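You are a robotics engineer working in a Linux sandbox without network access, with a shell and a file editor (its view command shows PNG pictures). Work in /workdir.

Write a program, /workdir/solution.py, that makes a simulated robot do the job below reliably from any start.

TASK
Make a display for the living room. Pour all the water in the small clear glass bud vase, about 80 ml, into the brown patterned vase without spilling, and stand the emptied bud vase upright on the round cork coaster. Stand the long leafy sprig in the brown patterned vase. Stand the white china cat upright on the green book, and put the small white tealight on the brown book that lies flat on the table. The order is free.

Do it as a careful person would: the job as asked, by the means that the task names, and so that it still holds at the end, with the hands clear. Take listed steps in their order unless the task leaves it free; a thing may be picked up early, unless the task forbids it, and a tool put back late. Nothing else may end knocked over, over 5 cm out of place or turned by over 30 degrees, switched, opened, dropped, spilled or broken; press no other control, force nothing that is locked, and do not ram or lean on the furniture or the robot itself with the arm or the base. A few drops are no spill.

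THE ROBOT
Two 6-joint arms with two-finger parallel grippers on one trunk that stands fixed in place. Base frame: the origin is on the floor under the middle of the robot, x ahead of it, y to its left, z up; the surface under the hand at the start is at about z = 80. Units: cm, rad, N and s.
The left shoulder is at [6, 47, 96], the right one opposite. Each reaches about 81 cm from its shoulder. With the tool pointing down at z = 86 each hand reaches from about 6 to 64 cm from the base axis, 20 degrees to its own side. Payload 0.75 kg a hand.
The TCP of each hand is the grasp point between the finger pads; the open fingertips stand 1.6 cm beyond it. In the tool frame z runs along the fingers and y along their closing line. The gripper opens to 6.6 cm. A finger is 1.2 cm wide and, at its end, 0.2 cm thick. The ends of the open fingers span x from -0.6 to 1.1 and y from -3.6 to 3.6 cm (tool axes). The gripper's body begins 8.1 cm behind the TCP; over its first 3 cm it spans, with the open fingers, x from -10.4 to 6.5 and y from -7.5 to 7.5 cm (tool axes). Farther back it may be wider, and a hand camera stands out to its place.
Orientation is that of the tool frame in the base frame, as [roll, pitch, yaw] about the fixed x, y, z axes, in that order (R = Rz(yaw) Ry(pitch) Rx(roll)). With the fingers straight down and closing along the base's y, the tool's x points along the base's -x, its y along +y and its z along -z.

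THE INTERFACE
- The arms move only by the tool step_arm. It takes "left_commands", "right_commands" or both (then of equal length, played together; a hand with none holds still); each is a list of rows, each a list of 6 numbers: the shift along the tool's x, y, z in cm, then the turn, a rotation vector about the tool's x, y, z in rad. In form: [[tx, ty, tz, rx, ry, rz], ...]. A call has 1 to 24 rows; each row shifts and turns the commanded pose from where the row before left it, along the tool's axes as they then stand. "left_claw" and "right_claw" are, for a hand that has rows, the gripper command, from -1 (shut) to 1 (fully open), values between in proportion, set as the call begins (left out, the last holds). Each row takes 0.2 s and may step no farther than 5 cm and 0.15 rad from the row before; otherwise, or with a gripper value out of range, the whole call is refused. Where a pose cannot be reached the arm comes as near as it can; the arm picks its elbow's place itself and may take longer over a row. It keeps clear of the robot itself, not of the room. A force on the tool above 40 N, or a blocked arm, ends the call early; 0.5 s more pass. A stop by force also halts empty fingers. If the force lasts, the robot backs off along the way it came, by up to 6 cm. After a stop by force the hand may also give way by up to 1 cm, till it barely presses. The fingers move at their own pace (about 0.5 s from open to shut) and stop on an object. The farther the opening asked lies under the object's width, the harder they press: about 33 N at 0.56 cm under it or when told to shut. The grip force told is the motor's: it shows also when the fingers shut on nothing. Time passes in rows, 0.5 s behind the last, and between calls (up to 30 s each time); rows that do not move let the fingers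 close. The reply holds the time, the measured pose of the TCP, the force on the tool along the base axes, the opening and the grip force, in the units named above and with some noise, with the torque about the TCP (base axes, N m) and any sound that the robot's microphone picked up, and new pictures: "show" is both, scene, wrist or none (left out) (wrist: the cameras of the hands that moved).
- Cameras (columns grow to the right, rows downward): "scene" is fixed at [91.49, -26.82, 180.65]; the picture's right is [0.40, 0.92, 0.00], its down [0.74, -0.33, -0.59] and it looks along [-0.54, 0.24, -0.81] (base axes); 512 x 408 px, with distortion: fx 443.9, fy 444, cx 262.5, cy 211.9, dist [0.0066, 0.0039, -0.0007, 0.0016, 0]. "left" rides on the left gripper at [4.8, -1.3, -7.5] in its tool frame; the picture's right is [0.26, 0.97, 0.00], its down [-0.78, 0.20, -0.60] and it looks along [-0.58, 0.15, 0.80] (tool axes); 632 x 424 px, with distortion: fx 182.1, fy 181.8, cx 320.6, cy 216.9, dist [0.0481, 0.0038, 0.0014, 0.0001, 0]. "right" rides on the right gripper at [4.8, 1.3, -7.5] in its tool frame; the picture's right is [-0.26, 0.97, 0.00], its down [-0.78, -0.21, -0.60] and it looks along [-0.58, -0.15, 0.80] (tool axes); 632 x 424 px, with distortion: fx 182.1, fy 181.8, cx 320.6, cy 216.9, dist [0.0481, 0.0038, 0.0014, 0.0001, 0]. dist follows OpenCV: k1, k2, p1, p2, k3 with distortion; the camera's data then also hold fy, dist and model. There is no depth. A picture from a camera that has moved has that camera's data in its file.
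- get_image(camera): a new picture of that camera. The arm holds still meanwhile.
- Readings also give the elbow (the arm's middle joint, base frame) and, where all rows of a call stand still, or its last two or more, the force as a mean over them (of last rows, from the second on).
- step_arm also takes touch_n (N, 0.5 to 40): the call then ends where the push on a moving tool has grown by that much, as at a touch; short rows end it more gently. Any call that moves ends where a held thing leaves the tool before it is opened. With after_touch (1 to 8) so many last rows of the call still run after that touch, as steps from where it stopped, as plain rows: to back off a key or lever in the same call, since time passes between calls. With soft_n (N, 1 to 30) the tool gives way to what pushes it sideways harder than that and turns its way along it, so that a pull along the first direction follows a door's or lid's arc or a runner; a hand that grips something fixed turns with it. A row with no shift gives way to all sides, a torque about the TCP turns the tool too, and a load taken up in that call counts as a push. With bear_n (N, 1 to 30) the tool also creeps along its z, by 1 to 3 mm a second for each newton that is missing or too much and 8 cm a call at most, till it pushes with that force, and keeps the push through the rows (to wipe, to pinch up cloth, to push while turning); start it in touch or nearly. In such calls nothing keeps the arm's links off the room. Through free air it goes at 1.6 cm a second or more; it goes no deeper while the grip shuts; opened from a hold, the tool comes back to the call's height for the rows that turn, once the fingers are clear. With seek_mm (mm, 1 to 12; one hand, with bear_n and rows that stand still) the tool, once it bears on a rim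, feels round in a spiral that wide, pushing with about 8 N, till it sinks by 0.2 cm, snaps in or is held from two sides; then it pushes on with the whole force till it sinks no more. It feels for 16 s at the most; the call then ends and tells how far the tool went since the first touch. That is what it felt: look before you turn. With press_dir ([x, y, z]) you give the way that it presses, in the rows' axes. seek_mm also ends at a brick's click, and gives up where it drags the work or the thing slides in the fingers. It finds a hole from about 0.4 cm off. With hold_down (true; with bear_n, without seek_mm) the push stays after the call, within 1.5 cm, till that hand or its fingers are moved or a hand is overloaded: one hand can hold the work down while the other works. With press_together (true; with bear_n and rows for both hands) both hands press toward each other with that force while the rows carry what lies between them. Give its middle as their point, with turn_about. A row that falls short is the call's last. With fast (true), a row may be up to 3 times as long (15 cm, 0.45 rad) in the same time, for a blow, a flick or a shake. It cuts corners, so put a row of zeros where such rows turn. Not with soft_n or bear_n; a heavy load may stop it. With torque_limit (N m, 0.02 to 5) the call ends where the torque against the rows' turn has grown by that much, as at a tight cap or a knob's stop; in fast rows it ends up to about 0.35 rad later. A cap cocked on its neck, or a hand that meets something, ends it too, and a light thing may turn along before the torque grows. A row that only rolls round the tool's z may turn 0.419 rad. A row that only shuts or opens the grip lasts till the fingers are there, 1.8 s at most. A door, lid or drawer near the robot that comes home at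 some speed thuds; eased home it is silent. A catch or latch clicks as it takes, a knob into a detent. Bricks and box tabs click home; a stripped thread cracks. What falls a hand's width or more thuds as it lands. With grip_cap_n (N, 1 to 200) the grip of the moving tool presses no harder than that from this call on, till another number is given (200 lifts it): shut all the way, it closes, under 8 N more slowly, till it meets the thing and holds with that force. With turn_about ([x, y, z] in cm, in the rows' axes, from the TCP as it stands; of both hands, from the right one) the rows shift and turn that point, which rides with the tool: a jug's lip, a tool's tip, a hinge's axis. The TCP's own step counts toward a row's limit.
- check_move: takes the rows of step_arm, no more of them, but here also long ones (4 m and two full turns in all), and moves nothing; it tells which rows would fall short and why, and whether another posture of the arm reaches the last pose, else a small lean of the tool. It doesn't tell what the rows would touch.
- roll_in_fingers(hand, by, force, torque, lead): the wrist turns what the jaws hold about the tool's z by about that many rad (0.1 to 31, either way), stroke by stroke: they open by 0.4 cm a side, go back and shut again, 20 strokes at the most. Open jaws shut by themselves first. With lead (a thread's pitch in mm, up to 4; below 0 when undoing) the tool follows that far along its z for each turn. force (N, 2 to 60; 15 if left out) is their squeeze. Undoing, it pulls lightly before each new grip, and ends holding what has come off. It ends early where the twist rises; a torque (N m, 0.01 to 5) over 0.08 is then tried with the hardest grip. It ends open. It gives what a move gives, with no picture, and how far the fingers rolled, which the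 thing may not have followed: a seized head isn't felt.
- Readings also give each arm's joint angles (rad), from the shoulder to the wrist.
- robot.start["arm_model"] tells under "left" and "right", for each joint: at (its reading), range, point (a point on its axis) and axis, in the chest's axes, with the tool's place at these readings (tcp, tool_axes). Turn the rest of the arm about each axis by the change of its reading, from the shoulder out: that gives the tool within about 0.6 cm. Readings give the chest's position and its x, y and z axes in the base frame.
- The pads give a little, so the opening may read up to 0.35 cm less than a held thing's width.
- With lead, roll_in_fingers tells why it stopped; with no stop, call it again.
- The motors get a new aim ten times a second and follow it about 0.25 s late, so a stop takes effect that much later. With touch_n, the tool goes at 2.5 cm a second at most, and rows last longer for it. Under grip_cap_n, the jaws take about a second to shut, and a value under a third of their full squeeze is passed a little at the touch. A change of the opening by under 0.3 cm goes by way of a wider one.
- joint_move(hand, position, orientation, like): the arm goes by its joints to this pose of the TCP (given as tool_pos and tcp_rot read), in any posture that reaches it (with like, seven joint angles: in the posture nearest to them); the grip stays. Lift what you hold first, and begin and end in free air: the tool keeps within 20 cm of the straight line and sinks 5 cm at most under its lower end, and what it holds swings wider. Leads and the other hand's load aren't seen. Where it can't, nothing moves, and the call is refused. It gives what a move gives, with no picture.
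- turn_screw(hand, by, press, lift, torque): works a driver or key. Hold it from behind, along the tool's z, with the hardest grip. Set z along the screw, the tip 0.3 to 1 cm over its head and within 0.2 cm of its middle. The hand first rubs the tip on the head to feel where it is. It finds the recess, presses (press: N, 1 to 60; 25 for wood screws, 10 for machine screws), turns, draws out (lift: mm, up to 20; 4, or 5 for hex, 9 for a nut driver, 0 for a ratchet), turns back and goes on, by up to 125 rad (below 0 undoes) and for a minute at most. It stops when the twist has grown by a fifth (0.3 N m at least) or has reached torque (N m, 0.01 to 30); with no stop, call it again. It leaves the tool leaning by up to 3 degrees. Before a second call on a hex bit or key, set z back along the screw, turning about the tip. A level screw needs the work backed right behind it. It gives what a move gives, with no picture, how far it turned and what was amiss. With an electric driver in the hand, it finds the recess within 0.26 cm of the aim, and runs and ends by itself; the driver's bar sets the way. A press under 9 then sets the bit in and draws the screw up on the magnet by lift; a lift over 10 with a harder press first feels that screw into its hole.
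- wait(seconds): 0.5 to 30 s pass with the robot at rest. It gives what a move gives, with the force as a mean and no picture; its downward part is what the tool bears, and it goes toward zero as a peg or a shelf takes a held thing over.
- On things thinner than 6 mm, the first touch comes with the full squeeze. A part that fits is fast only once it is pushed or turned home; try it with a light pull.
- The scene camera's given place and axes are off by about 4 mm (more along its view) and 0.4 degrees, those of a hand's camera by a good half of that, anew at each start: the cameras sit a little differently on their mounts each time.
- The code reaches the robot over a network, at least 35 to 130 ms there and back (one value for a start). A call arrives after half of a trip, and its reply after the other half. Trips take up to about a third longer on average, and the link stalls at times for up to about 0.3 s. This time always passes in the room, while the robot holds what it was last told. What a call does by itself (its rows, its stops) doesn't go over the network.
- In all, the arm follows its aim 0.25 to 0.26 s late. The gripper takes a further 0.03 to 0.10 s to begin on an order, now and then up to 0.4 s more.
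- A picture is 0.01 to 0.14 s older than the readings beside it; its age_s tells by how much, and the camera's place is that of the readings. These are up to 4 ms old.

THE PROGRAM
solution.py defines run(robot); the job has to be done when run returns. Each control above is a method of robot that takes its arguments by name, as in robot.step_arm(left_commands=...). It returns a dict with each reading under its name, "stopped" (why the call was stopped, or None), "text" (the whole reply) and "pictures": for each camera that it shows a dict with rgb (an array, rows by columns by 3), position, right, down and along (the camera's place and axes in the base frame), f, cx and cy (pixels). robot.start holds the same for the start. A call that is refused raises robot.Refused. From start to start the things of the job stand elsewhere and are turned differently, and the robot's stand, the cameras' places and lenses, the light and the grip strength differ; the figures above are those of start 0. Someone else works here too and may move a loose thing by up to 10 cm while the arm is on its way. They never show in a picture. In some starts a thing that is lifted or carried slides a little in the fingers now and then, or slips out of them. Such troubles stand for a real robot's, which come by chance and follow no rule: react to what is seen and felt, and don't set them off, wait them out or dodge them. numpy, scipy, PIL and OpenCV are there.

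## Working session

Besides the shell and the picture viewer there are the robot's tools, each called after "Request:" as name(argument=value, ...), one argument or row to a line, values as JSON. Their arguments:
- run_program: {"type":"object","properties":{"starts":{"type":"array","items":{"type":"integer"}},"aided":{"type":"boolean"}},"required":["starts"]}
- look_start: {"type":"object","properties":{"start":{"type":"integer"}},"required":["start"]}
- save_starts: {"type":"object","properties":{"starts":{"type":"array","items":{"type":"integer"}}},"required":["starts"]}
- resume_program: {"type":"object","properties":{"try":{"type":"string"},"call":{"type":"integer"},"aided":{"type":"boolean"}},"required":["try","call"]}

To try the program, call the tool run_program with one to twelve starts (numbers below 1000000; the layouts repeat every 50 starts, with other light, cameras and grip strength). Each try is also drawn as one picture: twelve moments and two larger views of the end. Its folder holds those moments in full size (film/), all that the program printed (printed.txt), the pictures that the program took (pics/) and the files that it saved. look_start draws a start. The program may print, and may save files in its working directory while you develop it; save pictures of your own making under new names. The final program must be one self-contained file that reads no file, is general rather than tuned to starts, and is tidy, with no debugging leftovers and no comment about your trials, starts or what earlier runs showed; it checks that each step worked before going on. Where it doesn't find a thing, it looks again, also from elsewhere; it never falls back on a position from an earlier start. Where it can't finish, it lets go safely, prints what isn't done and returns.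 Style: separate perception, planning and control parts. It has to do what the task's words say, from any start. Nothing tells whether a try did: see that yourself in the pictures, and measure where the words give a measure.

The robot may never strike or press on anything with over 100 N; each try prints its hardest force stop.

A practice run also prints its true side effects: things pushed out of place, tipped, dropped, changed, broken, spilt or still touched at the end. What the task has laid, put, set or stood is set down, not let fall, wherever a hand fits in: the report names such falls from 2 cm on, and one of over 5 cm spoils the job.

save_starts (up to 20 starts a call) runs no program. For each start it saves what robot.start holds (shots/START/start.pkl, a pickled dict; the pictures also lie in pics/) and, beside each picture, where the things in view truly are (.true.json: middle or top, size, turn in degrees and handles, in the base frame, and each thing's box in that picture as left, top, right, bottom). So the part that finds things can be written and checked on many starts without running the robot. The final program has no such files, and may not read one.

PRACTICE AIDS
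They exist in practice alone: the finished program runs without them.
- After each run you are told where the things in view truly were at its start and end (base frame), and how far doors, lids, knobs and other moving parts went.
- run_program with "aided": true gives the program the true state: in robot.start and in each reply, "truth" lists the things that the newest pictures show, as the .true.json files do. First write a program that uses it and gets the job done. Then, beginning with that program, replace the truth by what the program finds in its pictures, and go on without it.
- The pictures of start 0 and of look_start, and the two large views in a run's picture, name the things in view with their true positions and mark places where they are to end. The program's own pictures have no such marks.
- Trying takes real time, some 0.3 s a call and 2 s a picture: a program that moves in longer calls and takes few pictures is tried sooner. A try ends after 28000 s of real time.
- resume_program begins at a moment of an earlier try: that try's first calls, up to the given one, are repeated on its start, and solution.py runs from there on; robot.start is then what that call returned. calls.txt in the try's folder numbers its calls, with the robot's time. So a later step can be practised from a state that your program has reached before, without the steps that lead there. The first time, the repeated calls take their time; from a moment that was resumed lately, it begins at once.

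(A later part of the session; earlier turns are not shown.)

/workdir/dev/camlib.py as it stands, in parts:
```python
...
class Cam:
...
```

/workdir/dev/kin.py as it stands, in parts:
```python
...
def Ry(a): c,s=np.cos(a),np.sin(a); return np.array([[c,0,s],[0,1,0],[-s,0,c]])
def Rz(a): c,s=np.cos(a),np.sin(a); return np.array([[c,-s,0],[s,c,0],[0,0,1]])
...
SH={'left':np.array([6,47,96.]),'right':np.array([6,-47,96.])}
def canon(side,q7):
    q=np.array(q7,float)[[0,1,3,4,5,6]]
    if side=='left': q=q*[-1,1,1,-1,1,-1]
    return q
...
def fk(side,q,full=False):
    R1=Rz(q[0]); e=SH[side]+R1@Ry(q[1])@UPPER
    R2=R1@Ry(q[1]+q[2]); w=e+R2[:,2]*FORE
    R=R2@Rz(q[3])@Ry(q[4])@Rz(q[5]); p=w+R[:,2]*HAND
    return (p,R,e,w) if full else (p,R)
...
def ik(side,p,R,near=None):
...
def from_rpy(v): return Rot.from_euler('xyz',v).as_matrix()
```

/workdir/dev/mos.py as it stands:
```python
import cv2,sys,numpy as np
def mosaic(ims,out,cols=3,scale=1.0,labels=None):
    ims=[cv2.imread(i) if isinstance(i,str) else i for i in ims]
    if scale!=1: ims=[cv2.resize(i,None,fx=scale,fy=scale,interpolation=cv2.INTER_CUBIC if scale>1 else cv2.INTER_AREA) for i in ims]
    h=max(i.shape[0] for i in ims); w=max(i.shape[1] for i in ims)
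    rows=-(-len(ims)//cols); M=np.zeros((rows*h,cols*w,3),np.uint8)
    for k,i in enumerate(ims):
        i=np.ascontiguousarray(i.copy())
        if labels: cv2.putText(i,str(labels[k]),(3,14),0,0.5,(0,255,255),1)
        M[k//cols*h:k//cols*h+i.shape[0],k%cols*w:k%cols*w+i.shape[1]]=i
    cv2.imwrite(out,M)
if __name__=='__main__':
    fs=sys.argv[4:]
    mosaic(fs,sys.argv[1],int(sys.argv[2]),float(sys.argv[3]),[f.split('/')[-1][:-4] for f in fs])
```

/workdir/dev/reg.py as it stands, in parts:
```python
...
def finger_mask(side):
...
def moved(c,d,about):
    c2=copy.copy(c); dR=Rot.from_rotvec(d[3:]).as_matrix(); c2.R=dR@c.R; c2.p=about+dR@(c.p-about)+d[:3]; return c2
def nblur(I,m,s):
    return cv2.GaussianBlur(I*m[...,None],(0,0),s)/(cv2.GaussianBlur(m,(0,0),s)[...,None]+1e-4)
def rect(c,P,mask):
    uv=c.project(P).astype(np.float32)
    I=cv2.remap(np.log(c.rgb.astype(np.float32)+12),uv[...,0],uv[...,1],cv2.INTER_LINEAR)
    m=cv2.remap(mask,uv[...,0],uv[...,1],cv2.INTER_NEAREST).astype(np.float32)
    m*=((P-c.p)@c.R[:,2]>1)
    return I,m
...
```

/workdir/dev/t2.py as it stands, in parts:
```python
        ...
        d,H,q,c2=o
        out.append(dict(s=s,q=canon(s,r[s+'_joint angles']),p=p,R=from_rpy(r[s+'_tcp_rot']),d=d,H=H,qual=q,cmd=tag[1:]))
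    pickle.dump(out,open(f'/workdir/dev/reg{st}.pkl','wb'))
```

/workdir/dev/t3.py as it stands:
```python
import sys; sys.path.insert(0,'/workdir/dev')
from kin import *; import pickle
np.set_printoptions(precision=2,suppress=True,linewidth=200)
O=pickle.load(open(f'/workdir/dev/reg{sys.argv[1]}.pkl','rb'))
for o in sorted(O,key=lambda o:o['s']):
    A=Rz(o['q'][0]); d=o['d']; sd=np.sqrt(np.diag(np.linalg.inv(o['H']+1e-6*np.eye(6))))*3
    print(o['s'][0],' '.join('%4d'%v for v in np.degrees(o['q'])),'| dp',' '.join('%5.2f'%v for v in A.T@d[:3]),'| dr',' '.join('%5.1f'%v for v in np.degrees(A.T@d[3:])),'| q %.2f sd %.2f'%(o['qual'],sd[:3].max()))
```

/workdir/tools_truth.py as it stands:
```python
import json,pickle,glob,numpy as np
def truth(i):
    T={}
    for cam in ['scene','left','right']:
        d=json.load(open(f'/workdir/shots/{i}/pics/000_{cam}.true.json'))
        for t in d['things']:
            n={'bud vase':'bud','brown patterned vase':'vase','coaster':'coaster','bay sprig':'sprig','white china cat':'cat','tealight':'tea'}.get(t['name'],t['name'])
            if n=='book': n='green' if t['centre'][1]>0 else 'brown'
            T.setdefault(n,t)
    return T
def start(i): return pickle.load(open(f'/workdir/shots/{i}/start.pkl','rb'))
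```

```bash
cd /workdir; cat > dev/ba.py <<'EOF'
import numpy as np, cv2
from reg import *
RES=0.2; X0,Y0=22.,-70.
GX,GY=np.meshgrid(np.arange(X0,100,RES),np.arange(Y0,62,RES),indexing='ij'); GP=np.stack([GX,GY,np.full_like(GX,80.)],-1)
def topfeat(c,mask):
    I,m=rect(c,GP,mask); v=GP-c.p; d=np.linalg.norm(v,axis=-1); foot=d*d/abs(v[...,2])/c.K[0,0]*((v@c.R[:,2])/d)**1.5
    m*=(foot<0.6)&(d<3*abs(v[...,2]))
    F=nblur(I,m,1.0)-nblur(I,m,4.0); g=F.mean(-1,keepdims=True); F=g+(F-g)*1.5
    return (F*m[...,None]).astype(np.float32),m,np.nan_to_num(foot)
W=10
def tensor(F):
    gx,gy=np.gradient(F,axis=(0,1)); b=lambda a:cv2.blur(a.sum(-1),(2*W+1,2*W+1))
    return b(gx*gx),b(gx*gy),b(gy*gy)
def tracks(cams,masks,S=10,edge=26.):
    T=[topfeat(c,m) for c,m in zip(cams,masks)]
    full=[cv2.erode(t[1],np.ones((2*W+7,2*W+7)),borderValue=0)>0 for t in T]
    foot=np.array([np.where(f,t[2],9) for f,t in zip(full,T)])
    obs=[];pts=[]
    sc=np.zeros(GX.shape,np.float32); best=foot.argmin(0); TT={}
    for k in np.unique(best):
        a,b,c=TT[k]=tensor(T[k][0]); l=(a+c)/2-np.sqrt(((a-c)/2)**2+b*b); sc[best==k]=l[best==k]
    sc[(foot.min(0)>1)|(GX<edge-4)]=0; step=14
    for i in range(W+S,GX.shape[0]-W-S-step,step):
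        for j in range(W+S,GX.shape[1]-W-S-step,step):
            blk=sc[i:i+step,j:j+step]
            if blk.max()<=0: continue
            a,b=np.unravel_index(blk.argmax(),blk.shape); a+=i;b+=j; k=best[a,b]
            tp=T[k][0][a-W:a+W+1,b-W:b+W+1]; G=np.array([[TT[k][0][a,b],TT[k][1][a,b]],[TT[k][1][a,b],TT[k][2][a,b]]]); G=G/np.trace(G)
            o=[(k,GP[a,b],0.98)]
            for v in range(len(cams)):
                if v==k or not full[v][a,b]: continue
                r=cv2.matchTemplate(T[v][0][a-W-S:a+W+S+1,b-W-S:b+W+S+1],tp,cv2.TM_CCOEFF_NORMED)
                _,mx,_,(q,p)=cv2.minMaxLoc(r)
                if mx<0.65 or not(0<p<2*S and 0<q<2*S) or not full[v][a+p-S,b+q-S]: continue
                g=np.array([r[p+1,q]-r[p-1,q],r[p,q+1]-r[p,q-1]])/2; x=(r[p+1,q+1]+r[p-1,q-1]-r[p+1,q-1]-r[p-1,q+1])/4
                H=-np.array([[r[p+1,q]+r[p-1,q]-2*mx,x],[x,r[p,q+1]+r[p,q-1]-2*mx]])
                d=np.clip(np.linalg.solve(H+1e-3*np.eye(2),g),-1,1)
                o.append((v,GP[a,b]+np.r_[(d+[p-S,q-S])*RES,0],mx))
            if len(o)<3: continue
            w,V=np.linalg.eigh(G); w=np.where(w<0.12,w*0.1,w); L=(V*np.sqrt(w)).T
            for v,P,mx in o:
                sig=0.03+0.1*foot[v,a,b]+0.15*(1-mx)
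                obs.append((v,len(pts),(P-cams[v].p)@cams[v].R,L/sig))
            pts.append(GP[a,b])
    return np.array(pts),[np.array(x) for x in zip(*obs)]
def adjust(poses,theta,prior,pts,obs,its=15,zprior=True,jacf=None):
    """poses(theta)->(P[n,3],R[n,3,3]); prior(theta)->(H,g)"""
    V,I,D,L=obs; X=pts.copy(); n=len(theta)
    for it in range(its):
        P,R=poses(theta); Jt=np.zeros((len(P),6,n))
        if jacf is None:
            for k in range(n):
                t=theta.copy(); t[k]+=1e-5; P2,R2=poses(t); Jt[:,:3,k]=(P2-P)/1e-5
                Jt[:,3:,k]=Rot.from_matrix(R2@R.transpose(0,2,1)).as_rotvec()/1e-5
        else: Jt=jacf(theta)
        d=np.einsum('nab,nb->na',R[V],D); sl=d[:,:2]/d[:,2:]; u=d*((X[I,2]-P[V,2])/d[:,2])[:,None]
        e=np.einsum('nab,nb->na',L,(P[V]+u-X[I])[:,:2])
        J=np.zeros((len(V),3,6)); J[:,[0,1,2],[0,1,2]]=1
        J[:,0,4]=u[:,2];J[:,0,5]=-u[:,1];J[:,1,3]=-u[:,2];J[:,1,5]=u[:,0];J[:,2,3]=u[:,1];J[:,2,4]=-u[:,0]
        Jc=L@(J[:,:2]-sl[...,None]*J[:,2:3]); Jx=L@np.concatenate([np.tile(-np.eye(2),(len(V),1,1)),sl[...,None]],2)
        k=max(1.5,10*0.7**it); e2=(e*e).sum(1); w=1/(1+e2/k**2)**(1 if it<its//2 else 2)
        Hx=np.zeros((len(X),3,3)); gx=np.zeros((len(X),3))
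        np.add.at(Hx,I,np.einsum('n,nab,nac->nbc',w,Jx,Jx)); np.add.at(gx,I,np.einsum('n,nab,na->nb',w,Jx,e))
        dz=X[:,2]-80; sz=max(0.08,1.0*0.7**it); wz=zprior/sz**2/(1+(dz/sz)**2)**2+0.1
        Hx[:,2,2]+=wz; gx[:,2]+=wz*dz; Hx+=0.05*np.eye(3)
        nv=len(P); Hc=np.zeros((nv,6,6)); gc=np.zeros((nv,6)); B=np.zeros((len(X),nv,6,3))
        np.add.at(Hc,V,np.einsum('n,nab,nac->nbc',w,Jc,Jc)); np.add.at(gc,V,np.einsum('n,nab,na->nb',w,Jc,e))
        B[I,V]=np.einsum('n,nab,nac->nbc',w,Jc,Jx); B=B.reshape(len(X),nv*6,3); Hi=np.linalg.inv(Hx); BH=B@Hi
        Sx=-BH.transpose(1,0,2).reshape(nv*6,-1)@B.transpose(1,0,2).reshape(nv*6,-1).T
        for v in range(nv): Sx[6*v:6*v+6,6*v:6*v+6]+=Hc[v]
        g=gc.ravel()-np.einsum('pab,pb->a',BH,gx); Jt=Jt.reshape(nv*6,n); Hp,gp=prior(theta)
        H=Jt.T@Sx@Jt+Hp; dt=-np.linalg.solve(H,Jt.T@g+gp); theta=theta+dt
        X=X-np.einsum('pab,pb->pa',Hi,gx+np.einsum('pab,a->pb',B,Jt@dt))
    return theta,X,H,e2,w
EOF
cat > dev/t4.py <<'EOF'
import sys,time; sys.path.insert(0,'/workdir/dev'); sys.path.insert(0,'/workdir')
from ba import *; import pickle; from kin import *
from tools_truth import truth
np.set_printoptions(precision=2,suppress=True,linewidth=200)
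cv2.setNumThreads(1)
for st in map(int,sys.argv[1:]):
    L=pickle.load(open(f'/workdir/runs/004_start{st}/log.pkl','rb')); O=pickle.load(open(f'/workdir/dev/reg{st}.pkl','rb'))
    ref=Cam(L[0][1]['pictures']['scene']); cams=[ref]; c0=[ref]; masks=[np.ones(ref.rgb.shape[:2],np.uint8)]; meta=[None]
    for tag,r in [(('right',),L[0][1]),(('left',),L[0][1])]+L[1:]:
        s=tag[0]
        if s=='claw': continue
        p=np.array(r[s+'_tool_pos']); o=[o for o in O if np.allclose(o['p'],p) and np.allclose(o['q'],canon(s,r[s+'_joint angles']))]
        if not o: continue
        c=Cam(r['pictures'][s]); c0.append(c); cams.append(moved(c,o[0]['d'],p)); masks.append(finger_mask(s)); meta.append(dict(o[0],F=r[s+'_contact_force']))
    for rnd in range(2):
        t=time.time(); pts,obs=tracks(cams,masks,S=10 if rnd==0 else 8); nv=len(cams)
        P0=np.array([c.p for c in cams]); R0=np.array([c.R for c in cams])
        def poses(th): th=th.reshape(-1,6); return P0+th[:,:3],Rot.from_rotvec(th[:,3:]).as_matrix()@R0
        off=np.array([np.r_[a.p-b.p,Rot.from_matrix(a.R@b.R.T).as_rotvec()] for a,b in zip(cams,c0)]).ravel()
        sd=np.tile([2,2,2,.1,.1,.1],nv); sd[:6]=[.3,.3,.3,.005,.005,.005]
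        th,X,H,e2,w=adjust(poses,np.zeros(nv*6),lambda th:(np.diag(sd**-2.),(th+off)/sd**2),pts,obs,20,jacf=lambda th:np.eye(nv*6).reshape(nv,6,-1))
        P,R=poses(th); print(st,len(pts),len(e2),'med e',np.sqrt(np.median(e2)),'inl',(w>.3).mean(),'flat',(abs(X[:,2]-80)<.1).mean(),'scene',P[0]-ref.p,np.degrees(Rot.from_matrix(R[0]@ref.R.T).as_rotvec()),time.time()-t)
        cams=[copy.copy(c) for c in cams]
        for c,a,b in zip(cams,P,R): c.p=a;c.R=b
    out=[]
    for v in range(1,nv):
        o=meta[v]; dR=cams[v].R@c0[v].R.T; p=o['p']
        o['d']=np.r_[cams[v].p-p-dR@(c0[v].p-p),Rot.from_matrix(dR).as_rotvec()]; o['H']=H[6*v:6*v+6,6*v:6*v+6]*4; o['cam']=(cams[v].p,cams[v].R); o['cam0']=(c0[v].p,c0[v].R); out.append(o)
    pickle.dump(out,open(f'/workdir/dev/regb{st}.pkl','wb')); pickle.dump((X,cams[0].p,cams[0].R),open(f'/workdir/dev/pts{st}.pkl','wb'))
EOF
export OMP_NUM_THREADS=1 OPENBLAS_NUM_THREADS=1; python3 dev/t4.py 0 2 & python3 dev/t4.py 3 5; wait; python3 dev/t3.py b2
```

```text
0 862 10429 med e 0.3855735646321286 inl 0.8624988014191197 flat 0.38167053364269143 scene [ 0.07  0.72 -1.25] [ 0.07  0.1  -0.01] 16.198667526245117
0 886 10303 med e 0.36359747490517935 inl 0.8640201882946714 flat 0.3984198645598194 scene [ 0.04  0.65 -1.18] [ 0.01  0.14 -0.23] 14.524956703186035
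2 898 10646 med e 0.41611212281937904 inl 0.8343039639301146 flat 0.33407572383073497 scene [-0.4   0.46 -1.51] [-0.17  0.15  0.19] 15.39977240562439
2 915 10301 med e 0.38245330874018674 inl 0.8594311231919232 flat 0.34098360655737703 scene [-0.48  0.46 -1.33] [-0.21  0.07  0.16] 13.991645097732544
3 879 10151 med e 0.43034883262073403 inl 0.828489803960201 flat 0.32195676905574516 scene [-0.35  0.04 -1.54] [-0.2   0.35  0.24] 15.874731540679932
3 892 10031 med e 0.39863863792479587 inl 0.8462765427175755 flat 0.32286995515695066 scene [-0.29  0.07 -1.49] [-0.24  0.39  0.19] 15.373211860656738
5 851 9783 med e 0.37411572601297155 inl 0.8368598589389757 flat 0.34430082256169214 scene [ 0.02  0.21 -1.46] [0.18 0.24 0.12] 15.411210060119629
5 852 9478 med e 0.3531434016788821 inl 0.8713863684321587 flat 0.3474178403755869 scene [ 0.04  0.21 -1.4 ] [0.26 0.27 0.25] 14.206649780273438
l    0  -16   80    0  116    0 | dp -0.24 -1.21  0.37 | dr  -0.8   2.8  -0.0 | q 0.51 sd 0.26
l  -21   -2   86    0   58 -145 | dp  0.01 -0.22 -0.37 | dr  -1.0   2.3   0.2 | q 0.52 sd 0.06
l  -21  -12   95    0   53 -136 | dp  0.10 -0.29 -0.44 | dr  -1.0   2.4   0.2 | q 0.51 sd 0.08
l  -21   36   39    0   85 -132 | dp -0.20 -0.15 -0.12 | dr  -1.3   2.1   0.0 | q 0.62 sd 0.07
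l  -26   11   81    0   61 -125 | dp -0.03 -0.15 -0.17 | dr  -1.3   2.4   0.3 | q 0.54 sd 0.07
l  -21   11   66    0   92  -99 | dp  0.09 -0.56 -0.05 | dr  -1.2   2.5   0.1 | q 0.61 sd 0.13
l  -18  -19  110    0   78  -94 | dp  0.12 -0.85  0.12 | dr  -1.2   2.6   0.3 | q 0.61 sd 0.17
l  -60   -9   97    0   41  -80 | dp  0.18  0.32 -0.34 | dr  -1.1   2.3   0.5 | q 0.35 sd 0.11
l  -17  -10  105  -26   67  -55 | dp  0.04 -0.65  0.27 | dr  -1.2   2.2  -0.3 | q 0.43 sd 0.07
l  -55    1   88    0   68  -48 | dp -0.02  0.01  0.02 | dr  -1.2   2.3   0.4 | q 0.49 sd 0.08
l  -49   -6   88    0   58   -1 | dp -0.13  0.17 -0.50 | dr  -1.1   2.3   0.3 | q 0.33 sd 0.09
l  -39   -6   89    0   83   71 | dp -0.10 -0.07 -0.04 | dr  -1.1   2.3   0.3 | q 0.31 sd 0.09
l  -12    1   88  -19   70   83 | dp -0.44 -0.22 -0.29 | dr  -1.1   2.0  -0.2 | q 0.39 sd 0.10
l  -12    6   77    0   71   88 | dp -0.52 -0.23 -0.44 | dr  -1.0   2.2   0.2 | q 0.36 sd 0.07
l  -39  -10   98    0   46   97 | dp -0.02  0.24 -0.48 | dr  -0.9   2.3   0.5 | q 0.39 sd 0.12
l  -37   -9   95    0   69  103 | dp -0.10  0.02 -0.18 | dr  -1.0   2.2   0.4 | q 0.46 sd 0.07
l  -38  -44  141   42   32  107 | dp -0.00  0.27 -0.38 | dr  -0.8   2.0   1.9 | q 0.37 sd 0.12
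l  -32   -7   95    8   68  111 | dp -0.17 -0.01 -0.27 | dr  -1.1   2.3   0.6 | q 0.45 sd 0.05
l  -49   -4   97    0   33  121 | dp  0.04  0.62 -0.59 | dr  -0.9   2.1   0.6 | q 0.41 sd 0.19
l   -8    8   72    0   87  140 | dp -0.26 -0.29 -0.12 | dr  -1.1   2.3   0.1 | q 0.46 sd 0.06
l  -62    6   77    0   49  143 | dp -0.06  0.86 -0.46 | dr  -0.9   1.9   0.3 | q 0.46 sd 0.29
l  -63   20   66   19   66  160 | dp -0.10  0.73 -0.11 | dr  -1.2   2.1   0.9 | q 0.47 sd 0.07
l  -48    4   83    0   38  165 | dp  0.05  0.66 -0.49 | dr  -1.1   2.1   0.4 | q 0.37 sd 0.06
l   -7    8   72    0   87  141 | dp -0.30 -0.31 -0.13 | dr  -1.1   2.3   0.1 | q 0.46 sd 0.06
l  -63   20   65   19   66  160 | dp -0.10  0.72 -0.11 | dr  -1.2   2.0   0.9 | q 0.48 sd 0.07
l   -7   10   72    0   87  141 | dp -0.29 -0.29 -0.13 | dr  -1.1   2.3   0.1 | q 0.46 sd 0.05
l  -32   -6   94    8   68  111 | dp -0.16 -0.02 -0.26 | dr  -1.1   2.3   0.6 | q 0.45 sd 0.05
l   -8    8   72    0   87  140 | dp -0.27 -0.28 -0.11 | dr  -1.1   2.3   0.1 | q 0.46 sd 0.06
r   48    2   60    0  118   48 | dp -0.45 -0.60 -0.39 | dr   3.5   0.1   2.6 | q 0.49 sd 0.13
r   38   28   50    0   94 -156 | dp -0.44 -0.01 -0.45 | dr   3.6   0.1   1.6 | q 0.51 sd 0.21
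r   50   37   39    0   47 -150 | dp -0.40 -0.42 -0.41 | dr   2.4   0.2   1.1 | q 0.60 sd 0.07
r   17   18   65   15   67 -138 | dp  0.09 -0.21 -0.16 | dr   3.1  -0.1   1.2 | q 0.44 sd 0.11
r   20   -4   89    0   53 -130 | dp  0.25 -0.23 -0.49 | dr   2.8   0.4   1.0 | q 0.47 sd 0.09
r   42  -18  106    0   46 -126 | dp -0.02 -0.08 -0.29 | dr   2.5   0.2   0.7 | q 0.45 sd 0.14
r   47   44   24   -5   82 -118 | dp -0.33 -0.05 -0.49 | dr   2.9   0.3   1.9 | q 0.63 sd 0.07
r   43    0   94    0   24 -110 | dp -0.05 -0.79 -0.28 | dr   2.5   0.2   0.1 | q 0.56 sd 0.19
r   42   38   35    0   63  -86 | dp -0.19 -0.40 -0.33 | dr   2.7   0.0   1.6 | q 0.62 sd 0.11
r   52    9   74    0   63  -81 | dp -0.21 -0.37 -0.09 | dr   3.0   0.2   1.3 | q 0.61 sd 0.10
r   30   30   47    0   83  -69 | dp  0.07 -0.21 -0.46 | dr   3.3   0.2   1.7 | q 0.50 sd 0.07
r   53    4   86    0   69  -55 | dp -0.22 -0.20 -0.25 | dr   3.3  -0.0   0.8 | q 0.50 sd 0.09
r   69   23   66  -22   56  -54 | dp -0.45 -0.40 -0.34 | dr   3.0   0.6   0.6 | q 0.58 sd 0.14
r   39   30   44    0   83  -47 | dp -0.02 -0.37 -0.40 | dr   3.2   0.2   1.8 | q 0.50 sd 0.07
r   29  -13  106   -8   63   29 | dp  0.02 -0.52 -0.46 | dr   3.2   0.5   0.6 | q 0.32 sd 0.10
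r   23  -13  100    0   80   31 | dp  0.19 -0.29 -0.35 | dr   3.4   0.5   1.0 | q 0.42 sd 0.05
r   57   -8   97   -4   64   50 | dp -0.40 -0.47 -0.39 | dr   3.0   0.2   0.8 | q 0.46 sd 0.08
r   17   -9   98    0   67   52 | dp  0.16 -0.40 -0.42 | dr   3.1   0.4   0.9 | q 0.45 sd 0.05
r   24   35   33  -15   99   53 | dp -0.07 -0.48 -0.78 | dr   3.1   0.9   2.1 | q 0.50 sd 0.08
r   12    4   81    0   77   88 | dp  0.03 -0.26 -0.55 | dr   3.2   0.5   1.2 | q 0.52 sd 0.10
r   54  -22  115    0   31   88 | dp -0.36 -0.82 -0.36 | dr   2.5   0.1   0.2 | q 0.35 sd 0.15
r   34   39   32  -10   83  140 | dp -0.37 -0.28 -0.82 | dr   3.0   0.7   1.8 | q 0.55 sd 0.05
r   15  -40  119    0   58  153 | dp  0.26 -0.15 -0.52 | dr   2.8   0.4   1.2 | q 0.45 sd 0.07
r   12    2   82    0   77   88 | dp  0.04 -0.28 -0.55 | dr   3.2   0.5   1.2 | q 0.52 sd 0.10
r   34   40   31  -10   84  140 | dp -0.37 -0.29 -0.82 | dr   3.0   0.7   1.8 | q 0.55 sd 0.05
r   12    4   81    0   77   88 | dp  0.03 -0.29 -0.56 | dr   3.2   0.5   1.2 | q 0.51 sd 0.11
r   17   -9   98    0   67   52 | dp  0.18 -0.38 -0.41 | dr   3.1   0.4   0.9 | q 0.45 sd 0.05
r   12    2   82    0   77   87 | dp  0.07 -0.29 -0.58 | dr   3.2   0.5   1.2 | q 0.52 sd 0.10/workdir/dev/ba.py:6: RuntimeWarning: invalid value encountered in power
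  I,m=rect(c,GP,mask); v=GP-c.p; d=np.linalg.norm(v,axis=-1); foot=d*d/abs(v[...,2])/c.K[0,0]*((v@c.R[:,2])/d)**1.5
/workdir/dev/ba.py:6: RuntimeWarning: invalid value encountered in power
  I,m=rect(c,GP,mask); v=GP-c.p; d=np.linalg.norm(v,axis=-1); foot=d*d/abs(v[...,2])/c.K[0,0]*((v@c.R[:,2])/d)**1.5
```

```bash
cd /workdir; cat > dev/t5.py <<'EOF'
import sys; sys.path.insert(0,'/workdir/dev')
from kin import *; import pickle
from scipy.optimize import least_squares
np.set_printoptions(precision=2,suppress=True,linewidth=220)
def axes(side,q):
    p,R,e,w=fk(side,q,True); R1=Rz(q[0]); R2=R1@Ry(q[1]+q[2]); R3=R2@Rz(q[3])
    return np.array([[0,0,1],R1[:,1],R1[:,1],R2[:,2],R3[:,1],R[:,2]]),np.array([SH[side],SH[side],e,w,w,w]),p,R,e,w
def grav(side,q):
    A,O,p,R,e,w=axes(side,q); S=SH[side]
    M=[((S+e)/2,0.8,1),(e*.45+w*.55,0.32,2),(e*.15+w*.85,.41,3),(w+R[:,2]*4.6,.12,4),(w+R@[-1.5,0,10.5],.7,5)]
    return np.array([sum(np.cross((c-O[j])/100,[0,0,-9.81*m])@A[j] for c,m,k in M if k>=j) for j in range(6)])
if __name__=='__main__':
  for st in (0,2,3,5):
    O=pickle.load(open(f'/workdir/dev/regb{st}.pkl','rb'))
    O=[o for o in O if np.sqrt(np.diag(np.linalg.inv(o['H']))[:3].max())*3<0.2]
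    G=[grav(o['s'],o['q']) for o in O]
    for mode in (0,1,2):
        def res(th,raw=False):
            out=[]
            for o,g in zip(O,G):
                t=th[7:].reshape(2,-1)[int(o['s']=='left')]
                dq=t[:6]+(t[12:18]*g if mode>=1 else 0)+(t[18:24]*np.tanh(g/0.02) if mode>=2 else 0)
                p0,R0=fk(o['s'],o['q']); p,R=fk(o['s'],o['q']+dq); dR=R@R0.T
                cp=p+dR@(o['cam0'][0]-p0)+R@t[6:9]; cR=Rot.from_rotvec(R@t[9:12]).as_matrix()@dR@o['cam0'][1]
                c=np.array([45,0,80]); GR=Rot.from_rotvec(th[3:6]).as_matrix()
                mp=c+GR@(o['cam'][0]-c)*(1+th[6])+th[:3]
                out.append(np.r_[(cp-mp),Rot.from_matrix(cR@(GR@o['cam'][1]).T).as_rotvec()*30])
            if raw: return np.array(out)
            pr=np.r_[[1,1,1,.02,.02,.02,.03],np.tile(np.r_[[.1]*6,[.15]*3,[.004]*3,[.02]*6,[.01]*6],2)]
            return np.r_[np.ravel(out)/0.1,th/pr]
        f=least_squares(res,np.zeros(7+48),loss='soft_l1'); r=res(f.x,True)
        print(st,mode,len(O),'rms',np.sqrt((r**2).mean(0))*[1,1,1,1.91,1.91,1.91],'glob',f.x[:3],np.degrees(f.x[3:6]),f.x[6]*100)
        for t in f.x[7:].reshape(2,-1): print('     off',np.degrees(t[:6]),'mount',t[6:9],np.degrees(t[9:12]),'compl',np.degrees(t[13:18]),'back',np.degrees(t[19:24]))
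EOF
python3 dev/t5.py
```

```text
0 0 56 rms [0.06 0.06 0.07 0.08 0.09 0.05] glob [ 0.47 -0.06 -0.31] [-0.2  -0.03 -0.38] 1.5732834166500078
     off [-0.63  0.51 -0.4   1.   -0.01 -2.74] mount [-0.08  0.07  0.13] [-0.21 -0.16 -0.02] compl [0. 0. 0. 0. 0.] back [ 0. -0.  0. -0.  0.]
     off [-1.35  0.51 -0.01  3.56 -2.28  1.59] mount [0.12 0.12 0.13] [-0.25 -0.12 -0.02] compl [0. 0. 0. 0. 0.] back [0. 0. 0. 0. 0.]
0 1 56 rms [0.06 0.06 0.06 0.07 0.09 0.06] glob [ 0.49 -0.07 -0.32] [-0.19 -0.08 -0.39] 1.588990916190192
     off [-0.64  0.3  -0.91  0.98  0.02 -2.73] mount [-0.08  0.07  0.16] [-0.2  -0.15 -0.02] compl [ 0.02  0.14 -0.05 -0.18  0.06] back [-0. -0. -0. -0.  0.]
     off [-1.37  0.41 -1.14  3.59 -2.21  1.59] mount [0.12 0.12 0.15] [-0.25 -0.1  -0.02] compl [ 0.02  0.27 -0.19 -0.27 -0.01] back [0. 0. 0. 0. 0.]
0 2 56 rms [0.06 0.06 0.06 0.07 0.09 0.06] glob [ 0.48 -0.07 -0.33] [-0.19 -0.07 -0.39] 1.5916325836538094
     off [-0.64  0.3  -0.91  0.98 -0.   -2.73] mount [-0.08  0.07  0.16] [-0.21 -0.15 -0.02] compl [ 0.02  0.14  0.16 -0.22  0.11] back [ 0.   -0.01 -0.04  0.04  0.  ]
     off [-1.37  0.4  -1.12  3.58 -2.19  1.59] mount [0.12 0.12 0.15] [-0.25 -0.09 -0.02] compl [ 0.02  0.27  0.   -0.28 -0.04] back [ 0.   -0.01 -0.04 -0.02  0.01]
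2 0 53 rms [0.06 0.07 0.06 0.1  0.09 0.06] glob [-0.07  0.79  0.44] [-0.08 -0.61 -0.  ] 0.2859129000519992
     off [-0.68 -0.06 -0.3   3.44  0.27 -1.68] mount [-0.14 -0.18  0.09] [ 0.06 -0.02  0.01] compl [ 0.  0. -0. -0.  0.] back [ 0.  0.  0. -0. -0.]
     off [ 1.   -0.28  0.12 -1.14  1.95  0.67] mount [ 0.18 -0.17 -0.45] [-0.1   0.08  0.02] compl [0. 0. 0. 0. 0.] back [0. 0. 0. 0. 0.]
2 1 53 rms [0.05 0.06 0.06 0.09 0.07 0.06] glob [-0.1   0.73  0.5 ] [-0.14 -0.57 -0.02] 0.2548661728103618
     off [-0.69  0.01 -0.26  3.43  0.43 -1.68] mount [-0.13 -0.18  0.03] [ 0.04 -0.01  0.01] compl [-0.   -0.04 -0.2  -0.09  0.52] back [-0.  0. -0.  0.  0.]
     off [ 0.98  0.11  2.21 -1.19  1.84  0.65] mount [ 0.18 -0.17 -0.52] [-0.11  0.1   0.02] compl [-0.05 -0.5  -0.53  0.22  0.35] back [0. 0. 0. 0. 0.]
2 2 53 rms [0.06 0.07 0.06 0.08 0.06 0.06] glob [-0.1   0.73  0.51] [-0.14 -0.58 -0.02] 0.251764735184253
     off [-0.68 -0.   -0.25  3.43  0.41 -1.68] mount [-0.13 -0.18  0.04] [ 0.05 -0.02  0.01] compl [-0.   -0.04 -0.48 -0.1   0.04] back [-0.   -0.    0.05  0.01  0.03]
     off [ 0.98  0.1   2.13 -1.19  1.83  0.65] mount [ 0.18 -0.17 -0.52] [-0.11  0.09  0.02] compl [-0.05 -0.49 -0.64  0.22  0.27] back [0.   0.02 0.02 0.01 0.  ]
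3 0 52 rms [0.05 0.07 0.04 0.08 0.08 0.05] glob [0.33 0.14 0.5 ] [-0.07 -0.94 -0.23] 0.41469223546796613
     off [-0.05 -0.29 -0.16  1.14 -0.71  0.11] mount [-0.26 -0.09  0.06] [-0.31 -0.06  0.01] compl [ 0.  0.  0. -0.  0.] back [ 0. -0. -0.  0.  0.]
     off [-0.05 -0.23 -0.07  0.99  0.28 -1.65] mount [ 0.02  0.18 -0.05] [ 0.03 -0.06 -0.03] compl [0. 0. 0. 0. 0.] back [0. 0. 0. 0. 0.]
3 1 52 rms [0.05 0.07 0.04 0.08 0.06 0.05] glob [0.33 0.08 0.54] [-0.09 -0.94 -0.26] 0.39710816055808923
     off [-0.07 -0.35  0.59  1.12 -0.71  0.12] mount [-0.26 -0.08  0.03] [-0.31 -0.06  0.01] compl [ 0.   -0.18 -0.04  0.15  0.26] back [ 0.  0.  0. -0. -0.]
     off [-0.08  0.01 -0.44  0.97  0.4  -1.65] mount [ 0.02  0.18 -0.06] [ 0.02 -0.05 -0.03] compl [-0.03  0.06 -0.29 -0.32  0.05] back [0. 0. 0. 0. 0.]
3 2 52 rms [0.05 0.07 0.04 0.08 0.06 0.05] glob [0.33 0.09 0.54] [-0.09 -0.94 -0.26] 0.3941985825591258
     off [-0.07 -0.35  0.59  1.12 -0.72  0.13] mount [-0.26 -0.08  0.04] [-0.31 -0.07  0.01] compl [ 0.   -0.17 -0.27  0.14  0.02] back [-0.    0.01  0.04 -0.    0.01]
     off [-0.08  0.01 -0.48  0.98  0.4  -1.64] mount [ 0.02  0.18 -0.06] [ 0.02 -0.05 -0.03] compl [-0.03  0.07 -0.28 -0.32  0.06] back [ 0. -0. -0. -0. -0.]
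5 0 49 rms [0.08 0.09 0.05 0.11 0.13 0.07] glob [ 0.68 -0.2  -0.4 ] [-0.15 -0.51 -0.57] 1.018081731015737
     off [ 0.73  0.46 -0.51 -2.36 -1.42  0.04] mount [ 0.12 -0.09  0.23] [ 0.27 -0.18  0.02] compl [-0. -0. -0.  0. -0.] back [-0. -0. -0. -0.  0.]
     off [-1.66  0.5  -0.36  4.74 -1.95  1.96] mount [-0.24  0.31  0.13] [-0.1  -0.16 -0.02] compl [0. 0. 0. 0. 0.] back [0. 0. 0. 0. 0.]
5 1 49 rms [0.06 0.09 0.05 0.1  0.12 0.08] glob [ 0.7  -0.16 -0.46] [-0.11 -0.57 -0.57] 1.0726437257840635
     off [ 0.75  0.22 -0.86 -2.38 -1.48  0.08] mount [ 0.12 -0.08  0.3 ] [ 0.28 -0.18  0.02] compl [ 0.02  0.12  0.12 -0.08  0.39] back [-0. -0. -0. -0.  0.]
     off [-1.65  0.15 -1.87  4.79 -1.93  1.99] mount [-0.24  0.31  0.21] [-0.1  -0.17 -0.02] compl [ 0.04  0.37  0.28 -0.04 -0.05] back [0. 0. 0. 0. 0.]
5 2 49 rms [0.07 0.09 0.05 0.1  0.12 0.07] glob [ 0.7  -0.17 -0.46] [-0.12 -0.57 -0.57] 1.08430094090137
     off [ 0.74  0.22 -0.83 -2.37 -1.49  0.06] mount [ 0.13 -0.08  0.29] [ 0.28 -0.14  0.02] compl [ 0.02  0.12  0.54 -0.01 -0.1 ] back [ 0.   -0.01 -0.1  -0.02  0.06]
     off [-1.65  0.15 -1.85  4.78 -1.92  1.98] mount [-0.24  0.31  0.21] [-0.1  -0.17 -0.02] compl [ 0.04  0.37  0.32 -0.04 -0.19] back [ 0.   -0.02 -0.01 -0.01  0.01]
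```

```bash
cd /workdir; cat > dev/t6.py <<'EOF'
import sys,time; sys.path.insert(0,'/workdir/dev'); sys.path.insert(0,'/workdir')
from ba import *; import pickle; from kin import *
from tools_truth import truth
np.set_printoptions(precision=2,suppress=True,linewidth=200); np.seterr(all='ignore')
cv2.setNumThreads(1)
def model(views,th):
    P=[];Rs=[]
    for s,q,c,p0,R0 in views:
        if s=='scene': P.append(c.p+th[:3]); Rs.append(Rot.from_rotvec(th[3:6]).as_matrix()@c.R); continue
        t=th[6:].reshape(2,-1)[int(s=='left')]
        pa,Ra=fk(s,q); p,R=fk(s,q+t[:6]); dR=R@Ra.T
        P.append(p0+(p-pa)+dR@(c.p-p0)+R@t[6:9]); Rs.append(Rot.from_rotvec(R@t[9:12]).as_matrix()@dR@c.R)
    return np.array(P),np.array(Rs)
def mkview(s,r):
    if s=='scene': return (s,None,Cam(r['pictures'][s]),None,None)
    return (s,canon(s,r[s+'_joint angles']),Cam(r['pictures'][s]),np.array(r[s+'_tool_pos']),from_rpy(r[s+'_tcp_rot']))
def calcams(views,th):
    cams=[copy.copy(v[2]) for v in views]
    for c,a,b in zip(cams,*model(views,th)): c.p=a;c.R=b
    return cams
sd=np.r_[[.5]*3,[.007]*3,np.tile(np.r_[[.02,.01,.01,.06,.06,.06],[.25]*3,[.004]*3],2)]
if __name__=='__main__':
  for st in map(int,sys.argv[1:]):
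    L=pickle.load(open(f'/workdir/runs/004_start{st}/log.pkl','rb'))
    views=[mkview('scene',L[0][1])]+[mkview(tag[0],r) for tag,r in [(('right',),L[0][1]),(('left',),L[0][1])]+L[1:] if tag[0]!='claw']
    print('fk vs reading',np.std([fk(v[0],v[1])[0]-v[3] for v in views[1:]],axis=0),np.mean([fk(v[0],v[1])[0]-v[3] for v in views[1:]],axis=0))
    masks=[np.ones(views[0][2].rgb.shape[:2],np.uint8)]+[finger_mask(v[0]) for v in views[1:]]
    th=np.zeros(30)
    for S,zp in ((20,0),(6,0)):
        pts,obs=tracks(calcams(views,th),masks,S=S)
        th,X,H,e2,w=adjust(lambda t:model(views,t),th,lambda t:(np.diag(sd**-2.),t/sd**2),pts,obs,12,zprior=zp)
        print(st,len(pts),len(e2),'med e %.2f inl %.2f'%(np.sqrt(np.median(e2)),(w>.3).mean()),'scene',th[:3],np.degrees(th[3:6]))
        for t in th[6:].reshape(2,-1): print('     off',np.degrees(t[:6]),'mount',t[6:9],np.degrees(t[9:12]))
    n=np.bincount(obs[1],w); k=n>5
    print(np.histogram(X[k,2],np.arange(79.4,83.1,0.1))[0])
    pickle.dump(th,open(f'/workdir/dev/th{st}.pkl','wb'))
    im=np.ascontiguousarray(calcams(views,th)[0].top(22,100,-70,62,80,0.15)[...,::-1])
    for x in X[k]: cv2.putText(im,'%d'%round((x[2]-80)*10),(int((x[1]+70)/.15)-4,int((x[0]-22)/.15)+4),0,0.35,(0,255,255) if abs(x[2]-80)<.35 else (255,255,0),1)
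    cv2.imwrite(f'/workdir/view/h{st}.png',im)
EOF
export OMP_NUM_THREADS=1 OPENBLAS_NUM_THREADS=1; python3 dev/t6.py 0 2 > /tmp/a & python3 dev/t6.py 3 5; wait; cat /tmp/a; python3 dev/mos.py view/a.png 2 1 view/h0.png view/h2.png view/h3.png view/h5.png
```

```text
fk vs reading [0.03 0.03 0.03] [ 0.01 -0.01 -0.01]
3 820 10679 med e 0.55 inl 0.77 scene [-0.56  0.23 -0.29] [-0.24 -0.12  0.03]
     off [-0.03 -0.21 -0.13  1.18 -0.81  0.11] mount [-0.25 -0.04  0.13] [-0.27 -0.07  0.01]
     off [-0.03 -0.3   0.09  1.06  0.25 -1.71] mount [-0.01  0.17  0.04] [ 0.02 -0.03 -0.02]
3 878 8451 med e 0.41 inl 0.87 scene [-0.59  0.2  -0.29] [-0.24 -0.13  0.02]
     off [-0.03 -0.19 -0.17  1.18 -0.8   0.09] mount [-0.24 -0.04  0.12] [-0.27 -0.08  0.01]
     off [-0.02 -0.3   0.09  1.06  0.25 -1.71] mount [-0.02  0.18  0.03] [ 0.03 -0.01 -0.02]
[ 0  2  0  1  0  0  6 47 49 41 48 30 31 37 15 18 17 39 17 11 14 13 11 14 17  7  5  0  1  1  0 13  7  3  0  1]
fk vs reading [0.03 0.03 0.04] [ 0.02 -0.   -0.03]
5 794 8924 med e 0.64 inl 0.73 scene [ 0.39  0.34 -0.72] [ 0.01 -0.15 -0.22]
     off [ 0.74  0.37 -0.55 -2.22 -1.38 -0.01] mount [ 0.11 -0.09  0.28] [ 0.29 -0.17  0.02]
     off [-1.55  0.41 -0.42  4.58 -1.84  2.09] mount [-0.25  0.3   0.11] [-0.18 -0.19  0.04]
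5 820 8733 med e 0.48 inl 0.84 scene [ 0.31  0.21 -0.85] [ 0.05 -0.16 -0.24]
     off [ 0.76  0.38 -0.57 -2.22 -1.39 -0.  ] mount [ 0.11 -0.09  0.26] [ 0.29 -0.16  0.02]
     off [-1.59  0.5  -0.58  4.55 -1.75  2.09] mount [-0.27  0.31  0.1 ] [-0.17 -0.17  0.05]
[ 0  1  0  5 41 53 60 35 35 34 27 31 22 21 11  7 15 13  5 17 12  8  4  3  0  0  0  0  8 34  8  4  1  2  2  0]
fk vs reading [0.03 0.03 0.04] [ 0.   -0.   -0.03]
0 807 9279 med e 0.62 inl 0.74 scene [ 1.15  0.09 -0.04] [-0.02  0.22 -0.55]
     off [-0.51  0.26 -0.18  0.93 -0.16 -2.75] mount [-0.08  0.09  0.24] [-0.22 -0.16 -0.  ]
     off [-1.21  0.41 -0.16  3.45 -1.98  1.61] mount [0.1  0.12 0.16] [-0.27 -0.1   0.01]
0 873 9818 med e 0.46 inl 0.85 scene [ 1.14 -0.09 -0.08] [ 0.04  0.22 -0.59]
     off [-0.51  0.3  -0.2   0.94 -0.15 -2.76] mount [-0.07  0.09  0.25] [-0.23 -0.18  0.  ]
     off [-1.23  0.35 -0.09  3.49 -2.03  1.62] mount [0.1  0.12 0.15] [-0.28 -0.1   0.01]
[12 33 61 47 43 65 36 41 21 31 16 20 11 21 16 14 10 12  5  4  0  0  1  2  0  2  6  9 14  3  1  5  0  0  0  0]
fk vs reading [0.02 0.03 0.04] [ 0.01 -0.   -0.02]
2 848 10783 med e 0.58 inl 0.75 scene [-0.58  1.08 -0.63] [-0.22 -0.11  0.14]
     off [-0.58  0.06 -0.13  3.3   0.14 -1.48] mount [-0.11 -0.18  0.22] [ 0.03 -0.02 -0.02]
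     off [ 1.   -0.1   0.29 -1.01  1.84  0.56] mount [ 0.18 -0.18 -0.39] [-0.06  0.12 -0.03]
2 905 9625 med e 0.48 inl 0.85 scene [-0.38  1.06 -0.7 ] [-0.2  -0.    0.15]
     off [-0.58  0.06 -0.14  3.3   0.13 -1.49] mount [-0.11 -0.17  0.21] [ 0.04 -0.01 -0.02]
     off [ 0.98 -0.19  0.35 -1.01  1.82  0.56] mount [ 0.18 -0.18 -0.37] [-0.07  0.12 -0.03]
[ 1  2  6 12 62 59 63 32 31 23 28 21 14 24  7 23 12 20 13 23 20  6  8  1  1  1  0  2  3  9 14  1  1  2  2  1]
```

View /workdir/view/a.png

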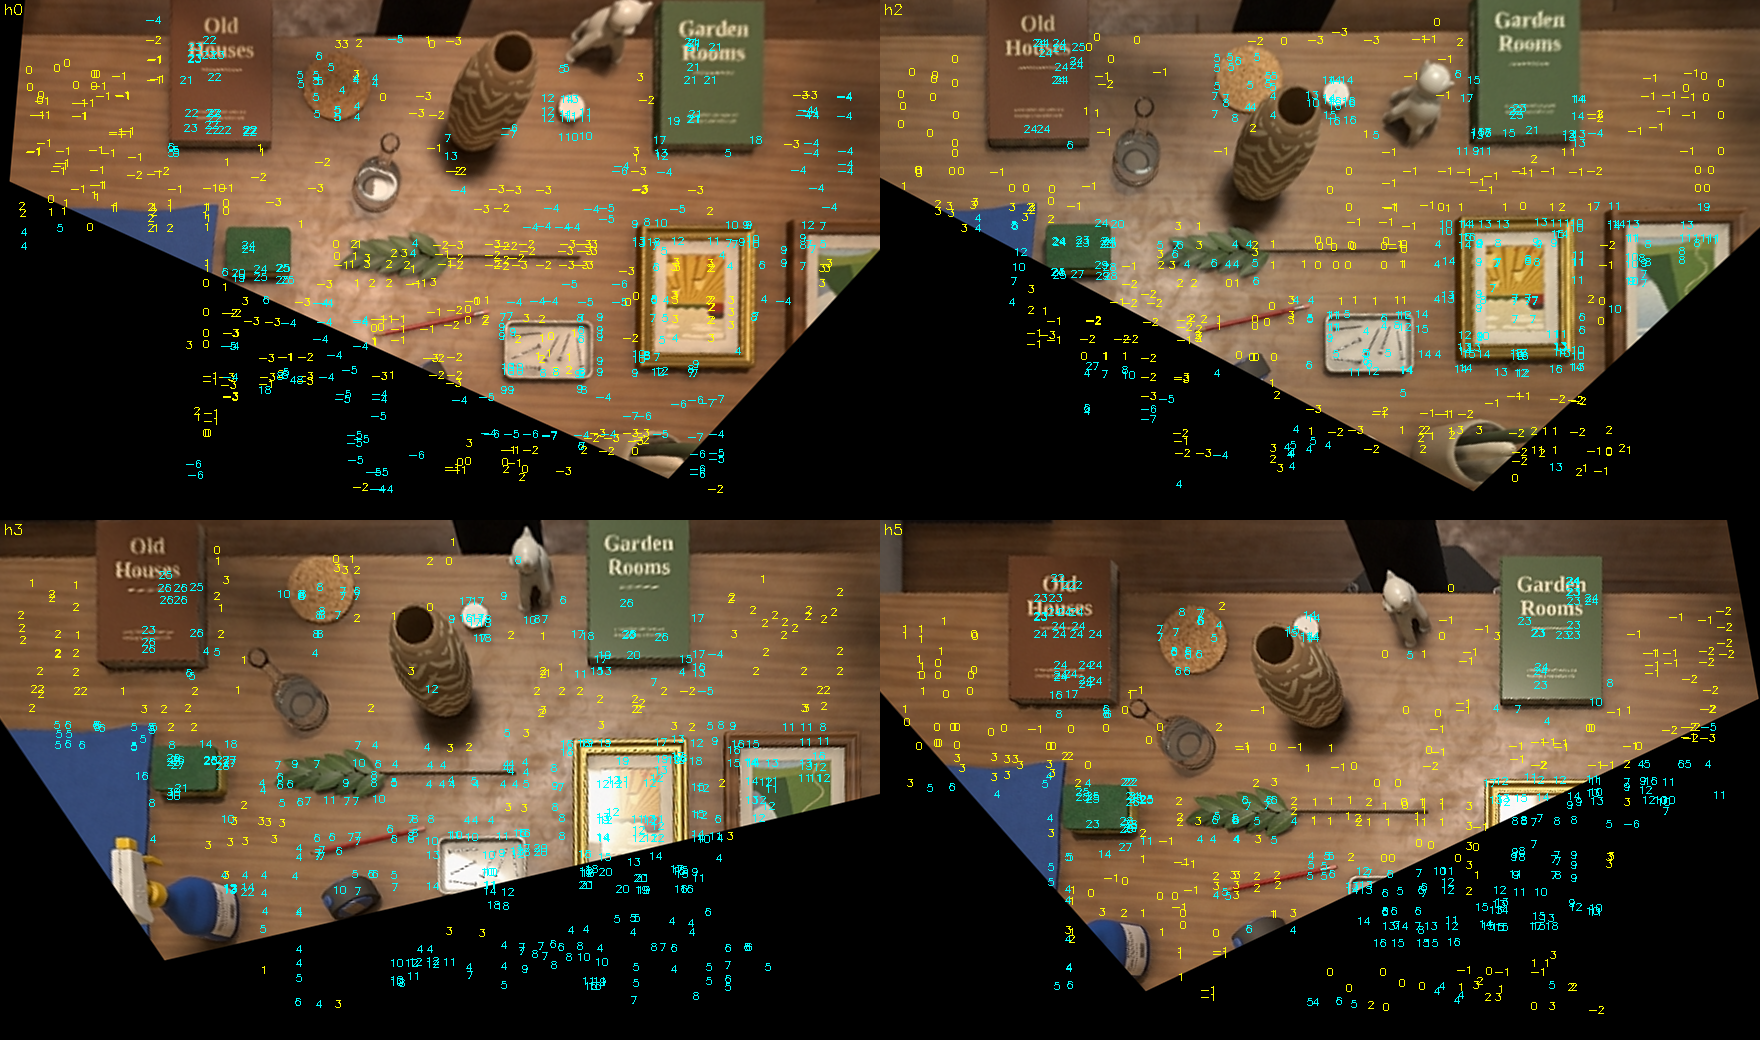

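```bash
cd /workdir; cat > dev/t7.py <<'EOF'
import sys; sys.path.insert(0,'/workdir/dev')
from t5 import *
for st in (0,2,3,5):
    L=pickle.load(open(f'/workdir/runs/004_start{st}/log.pkl','rb'))
    for s in ('right','left'):
        prev=canon(s,L[0][1][s+'_joint angles']); E=[];D=[];G=[]
        for tag,r in L[1:]:
            if tag[0]!=s: continue
            q=canon(s,r[s+'_joint angles']); qc=ik(s,tag[1],tag[2],q); E.append(np.degrees(q-qc)); D.append(np.degrees(qc-prev)); G.append(grav(s,q)); prev=q
        E,D,G=map(np.array,(E,D,G)); out=''
        for j in range(6):
            k=abs(D[:,j])>4
            if k.sum()<4: out+=' | -'; continue
            A=np.c_[np.sign(D[k,j]),G[k,j],np.sign(D[k,j])*abs(G[k,j])] if j in(1,2) else np.c_[np.sign(D[k,j]),G[k,j]] if j in (3,4) else np.c_[np.sign(D[k,j])]
            c=np.linalg.lstsq(A,E[k,j],rcond=None)[0]; out+=' | %s r%.2f'%(np.round(c,2),np.std(A@c-E[k,j]))
        print(st,s[0],out)
print(np.c_[G[:,1],np.sign(D[:,1]),E[:,1],G[:,2],np.sign(D[:,2]),E[:,2],G[:,4],np.sign(D[:,4]),E[:,4]][:14])
EOF
python3 dev/t7.py; python3 -c "
import sys; sys.path.insert(0,'dev')
from mos import mosaic; import pickle,numpy as np
L=pickle.load(open('runs/004_start0/log.pkl','rb'))
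ims=[(255*(r['pictures']['right']['rgb'][...,::-1]/255.)**0.6).astype(np.uint8) for t,r in L if t[0]=='claw' and t[1]=='right'][:6]
mosaic(ims,'view/a.png',3)
"
```

```text
0 r  | [-0.15] r0.09 | [-0.44  0.18 -0.11] r0.20 | [-2.78  0.13  0.53] r0.37 | [-0.11  0.96] r0.23 | [-0.35 -0.16] r0.25 | [-0.19] r0.26
0 l  | [-0.18] r0.06 | [-0.5   0.19 -0.09] r0.12 | [-0.75  0.11  0.07] r0.17 | [-0.19  0.27] r0.13 | [-0.24  0.05] r0.14 | [-0.17] r0.19
2 r  | [-0.16] r0.08 | [-0.49  0.19 -0.1 ] r0.12 | [-1.38  0.11  0.21] r0.21 | [-0.22 -0.37] r0.14 | [-0.23 -0.01] r0.19 | [-0.21] r0.18
2 l  | [-0.14] r0.06 | [-0.58  0.19 -0.06] r0.11 | [ 0.48  0.1  -0.2 ] r0.20 | [-0.16 -0.33] r0.13 | [-0.2   0.14] r0.20 | [-0.17] r0.14
3 r  | [-0.12] r0.08 | [-0.53  0.19 -0.09] r0.17 | [-0.17  0.1  -0.05] r0.34 | [-0.02  0.73] r0.15 | [-0.27  0.11] r0.27 | [-0.2] r0.21
3 l  | [-0.16] r0.07 | [-0.45  0.19 -0.07] r0.11 | [-1.78  0.09  0.33] r0.16 | [-0.23  0.35] r0.14 | [-0.25  0.12] r0.19 | [-0.11] r0.23
5 r  | [-0.12] r0.10 | [-0.37  0.19 -0.09] r0.22 | [-1.16  0.1   0.17] r0.41 | [-0.06  0.56] r0.22 | [-0.3   0.12] r0.32 | [-0.11] r0.22
5 l  | [-0.17] r0.07 | [-0.55  0.2  -0.09] r0.09 | [-0.85  0.09  0.1 ] r0.13 | [-0.04  1.11] r0.22 | [-0.28  0.15] r0.19 | [-0.09] r0.22
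[[ 5.21  1.    0.14  4.34  1.    0.11  0.4  -1.    0.21]
 [ 4.3  -1.    1.82  4.4   1.   -0.12  0.47 -1.    0.49]
 [ 8.3   1.    0.23  4.03 -1.    0.98  0.19  1.   -0.26]
 [ 6.53 -1.    2.4   4.22  1.    0.09  0.27 -1.    0.14]
 [ 6.31 -1.    1.84  3.98 -1.    0.79  0.09  1.   -0.23]
 [ 3.23 -1.    1.55  4.1   1.   -0.07  0.14 -1.    0.35]
 [ 4.71  1.    0.11  4.57 -1.    0.79  0.61 -1.    0.34]
 [ 4.42 -1.    1.77  4.2   1.   -0.05  0.23  1.   -0.21]
 [ 5.56  1.    0.16  4.31 -1.    0.79  0.35  1.   -0.08]
 [ 4.97 -1.    2.11  4.49  1.   -0.21  0.56 -1.    0.61]
 [ 4.66  1.    0.07  4.14 -1.    0.25  0.21  1.   -0.1 ]
 [ 5.51  1.   -0.    4.24 -1.    0.64  0.26 -1.    0.32]
 [ 6.01  1.    0.21  4.25 -1.    0.75  0.32  1.   -0.03]
 [ 4.63 -1.    2.    4.48  1.   -0.23  0.53 -1.    0.65]]
```

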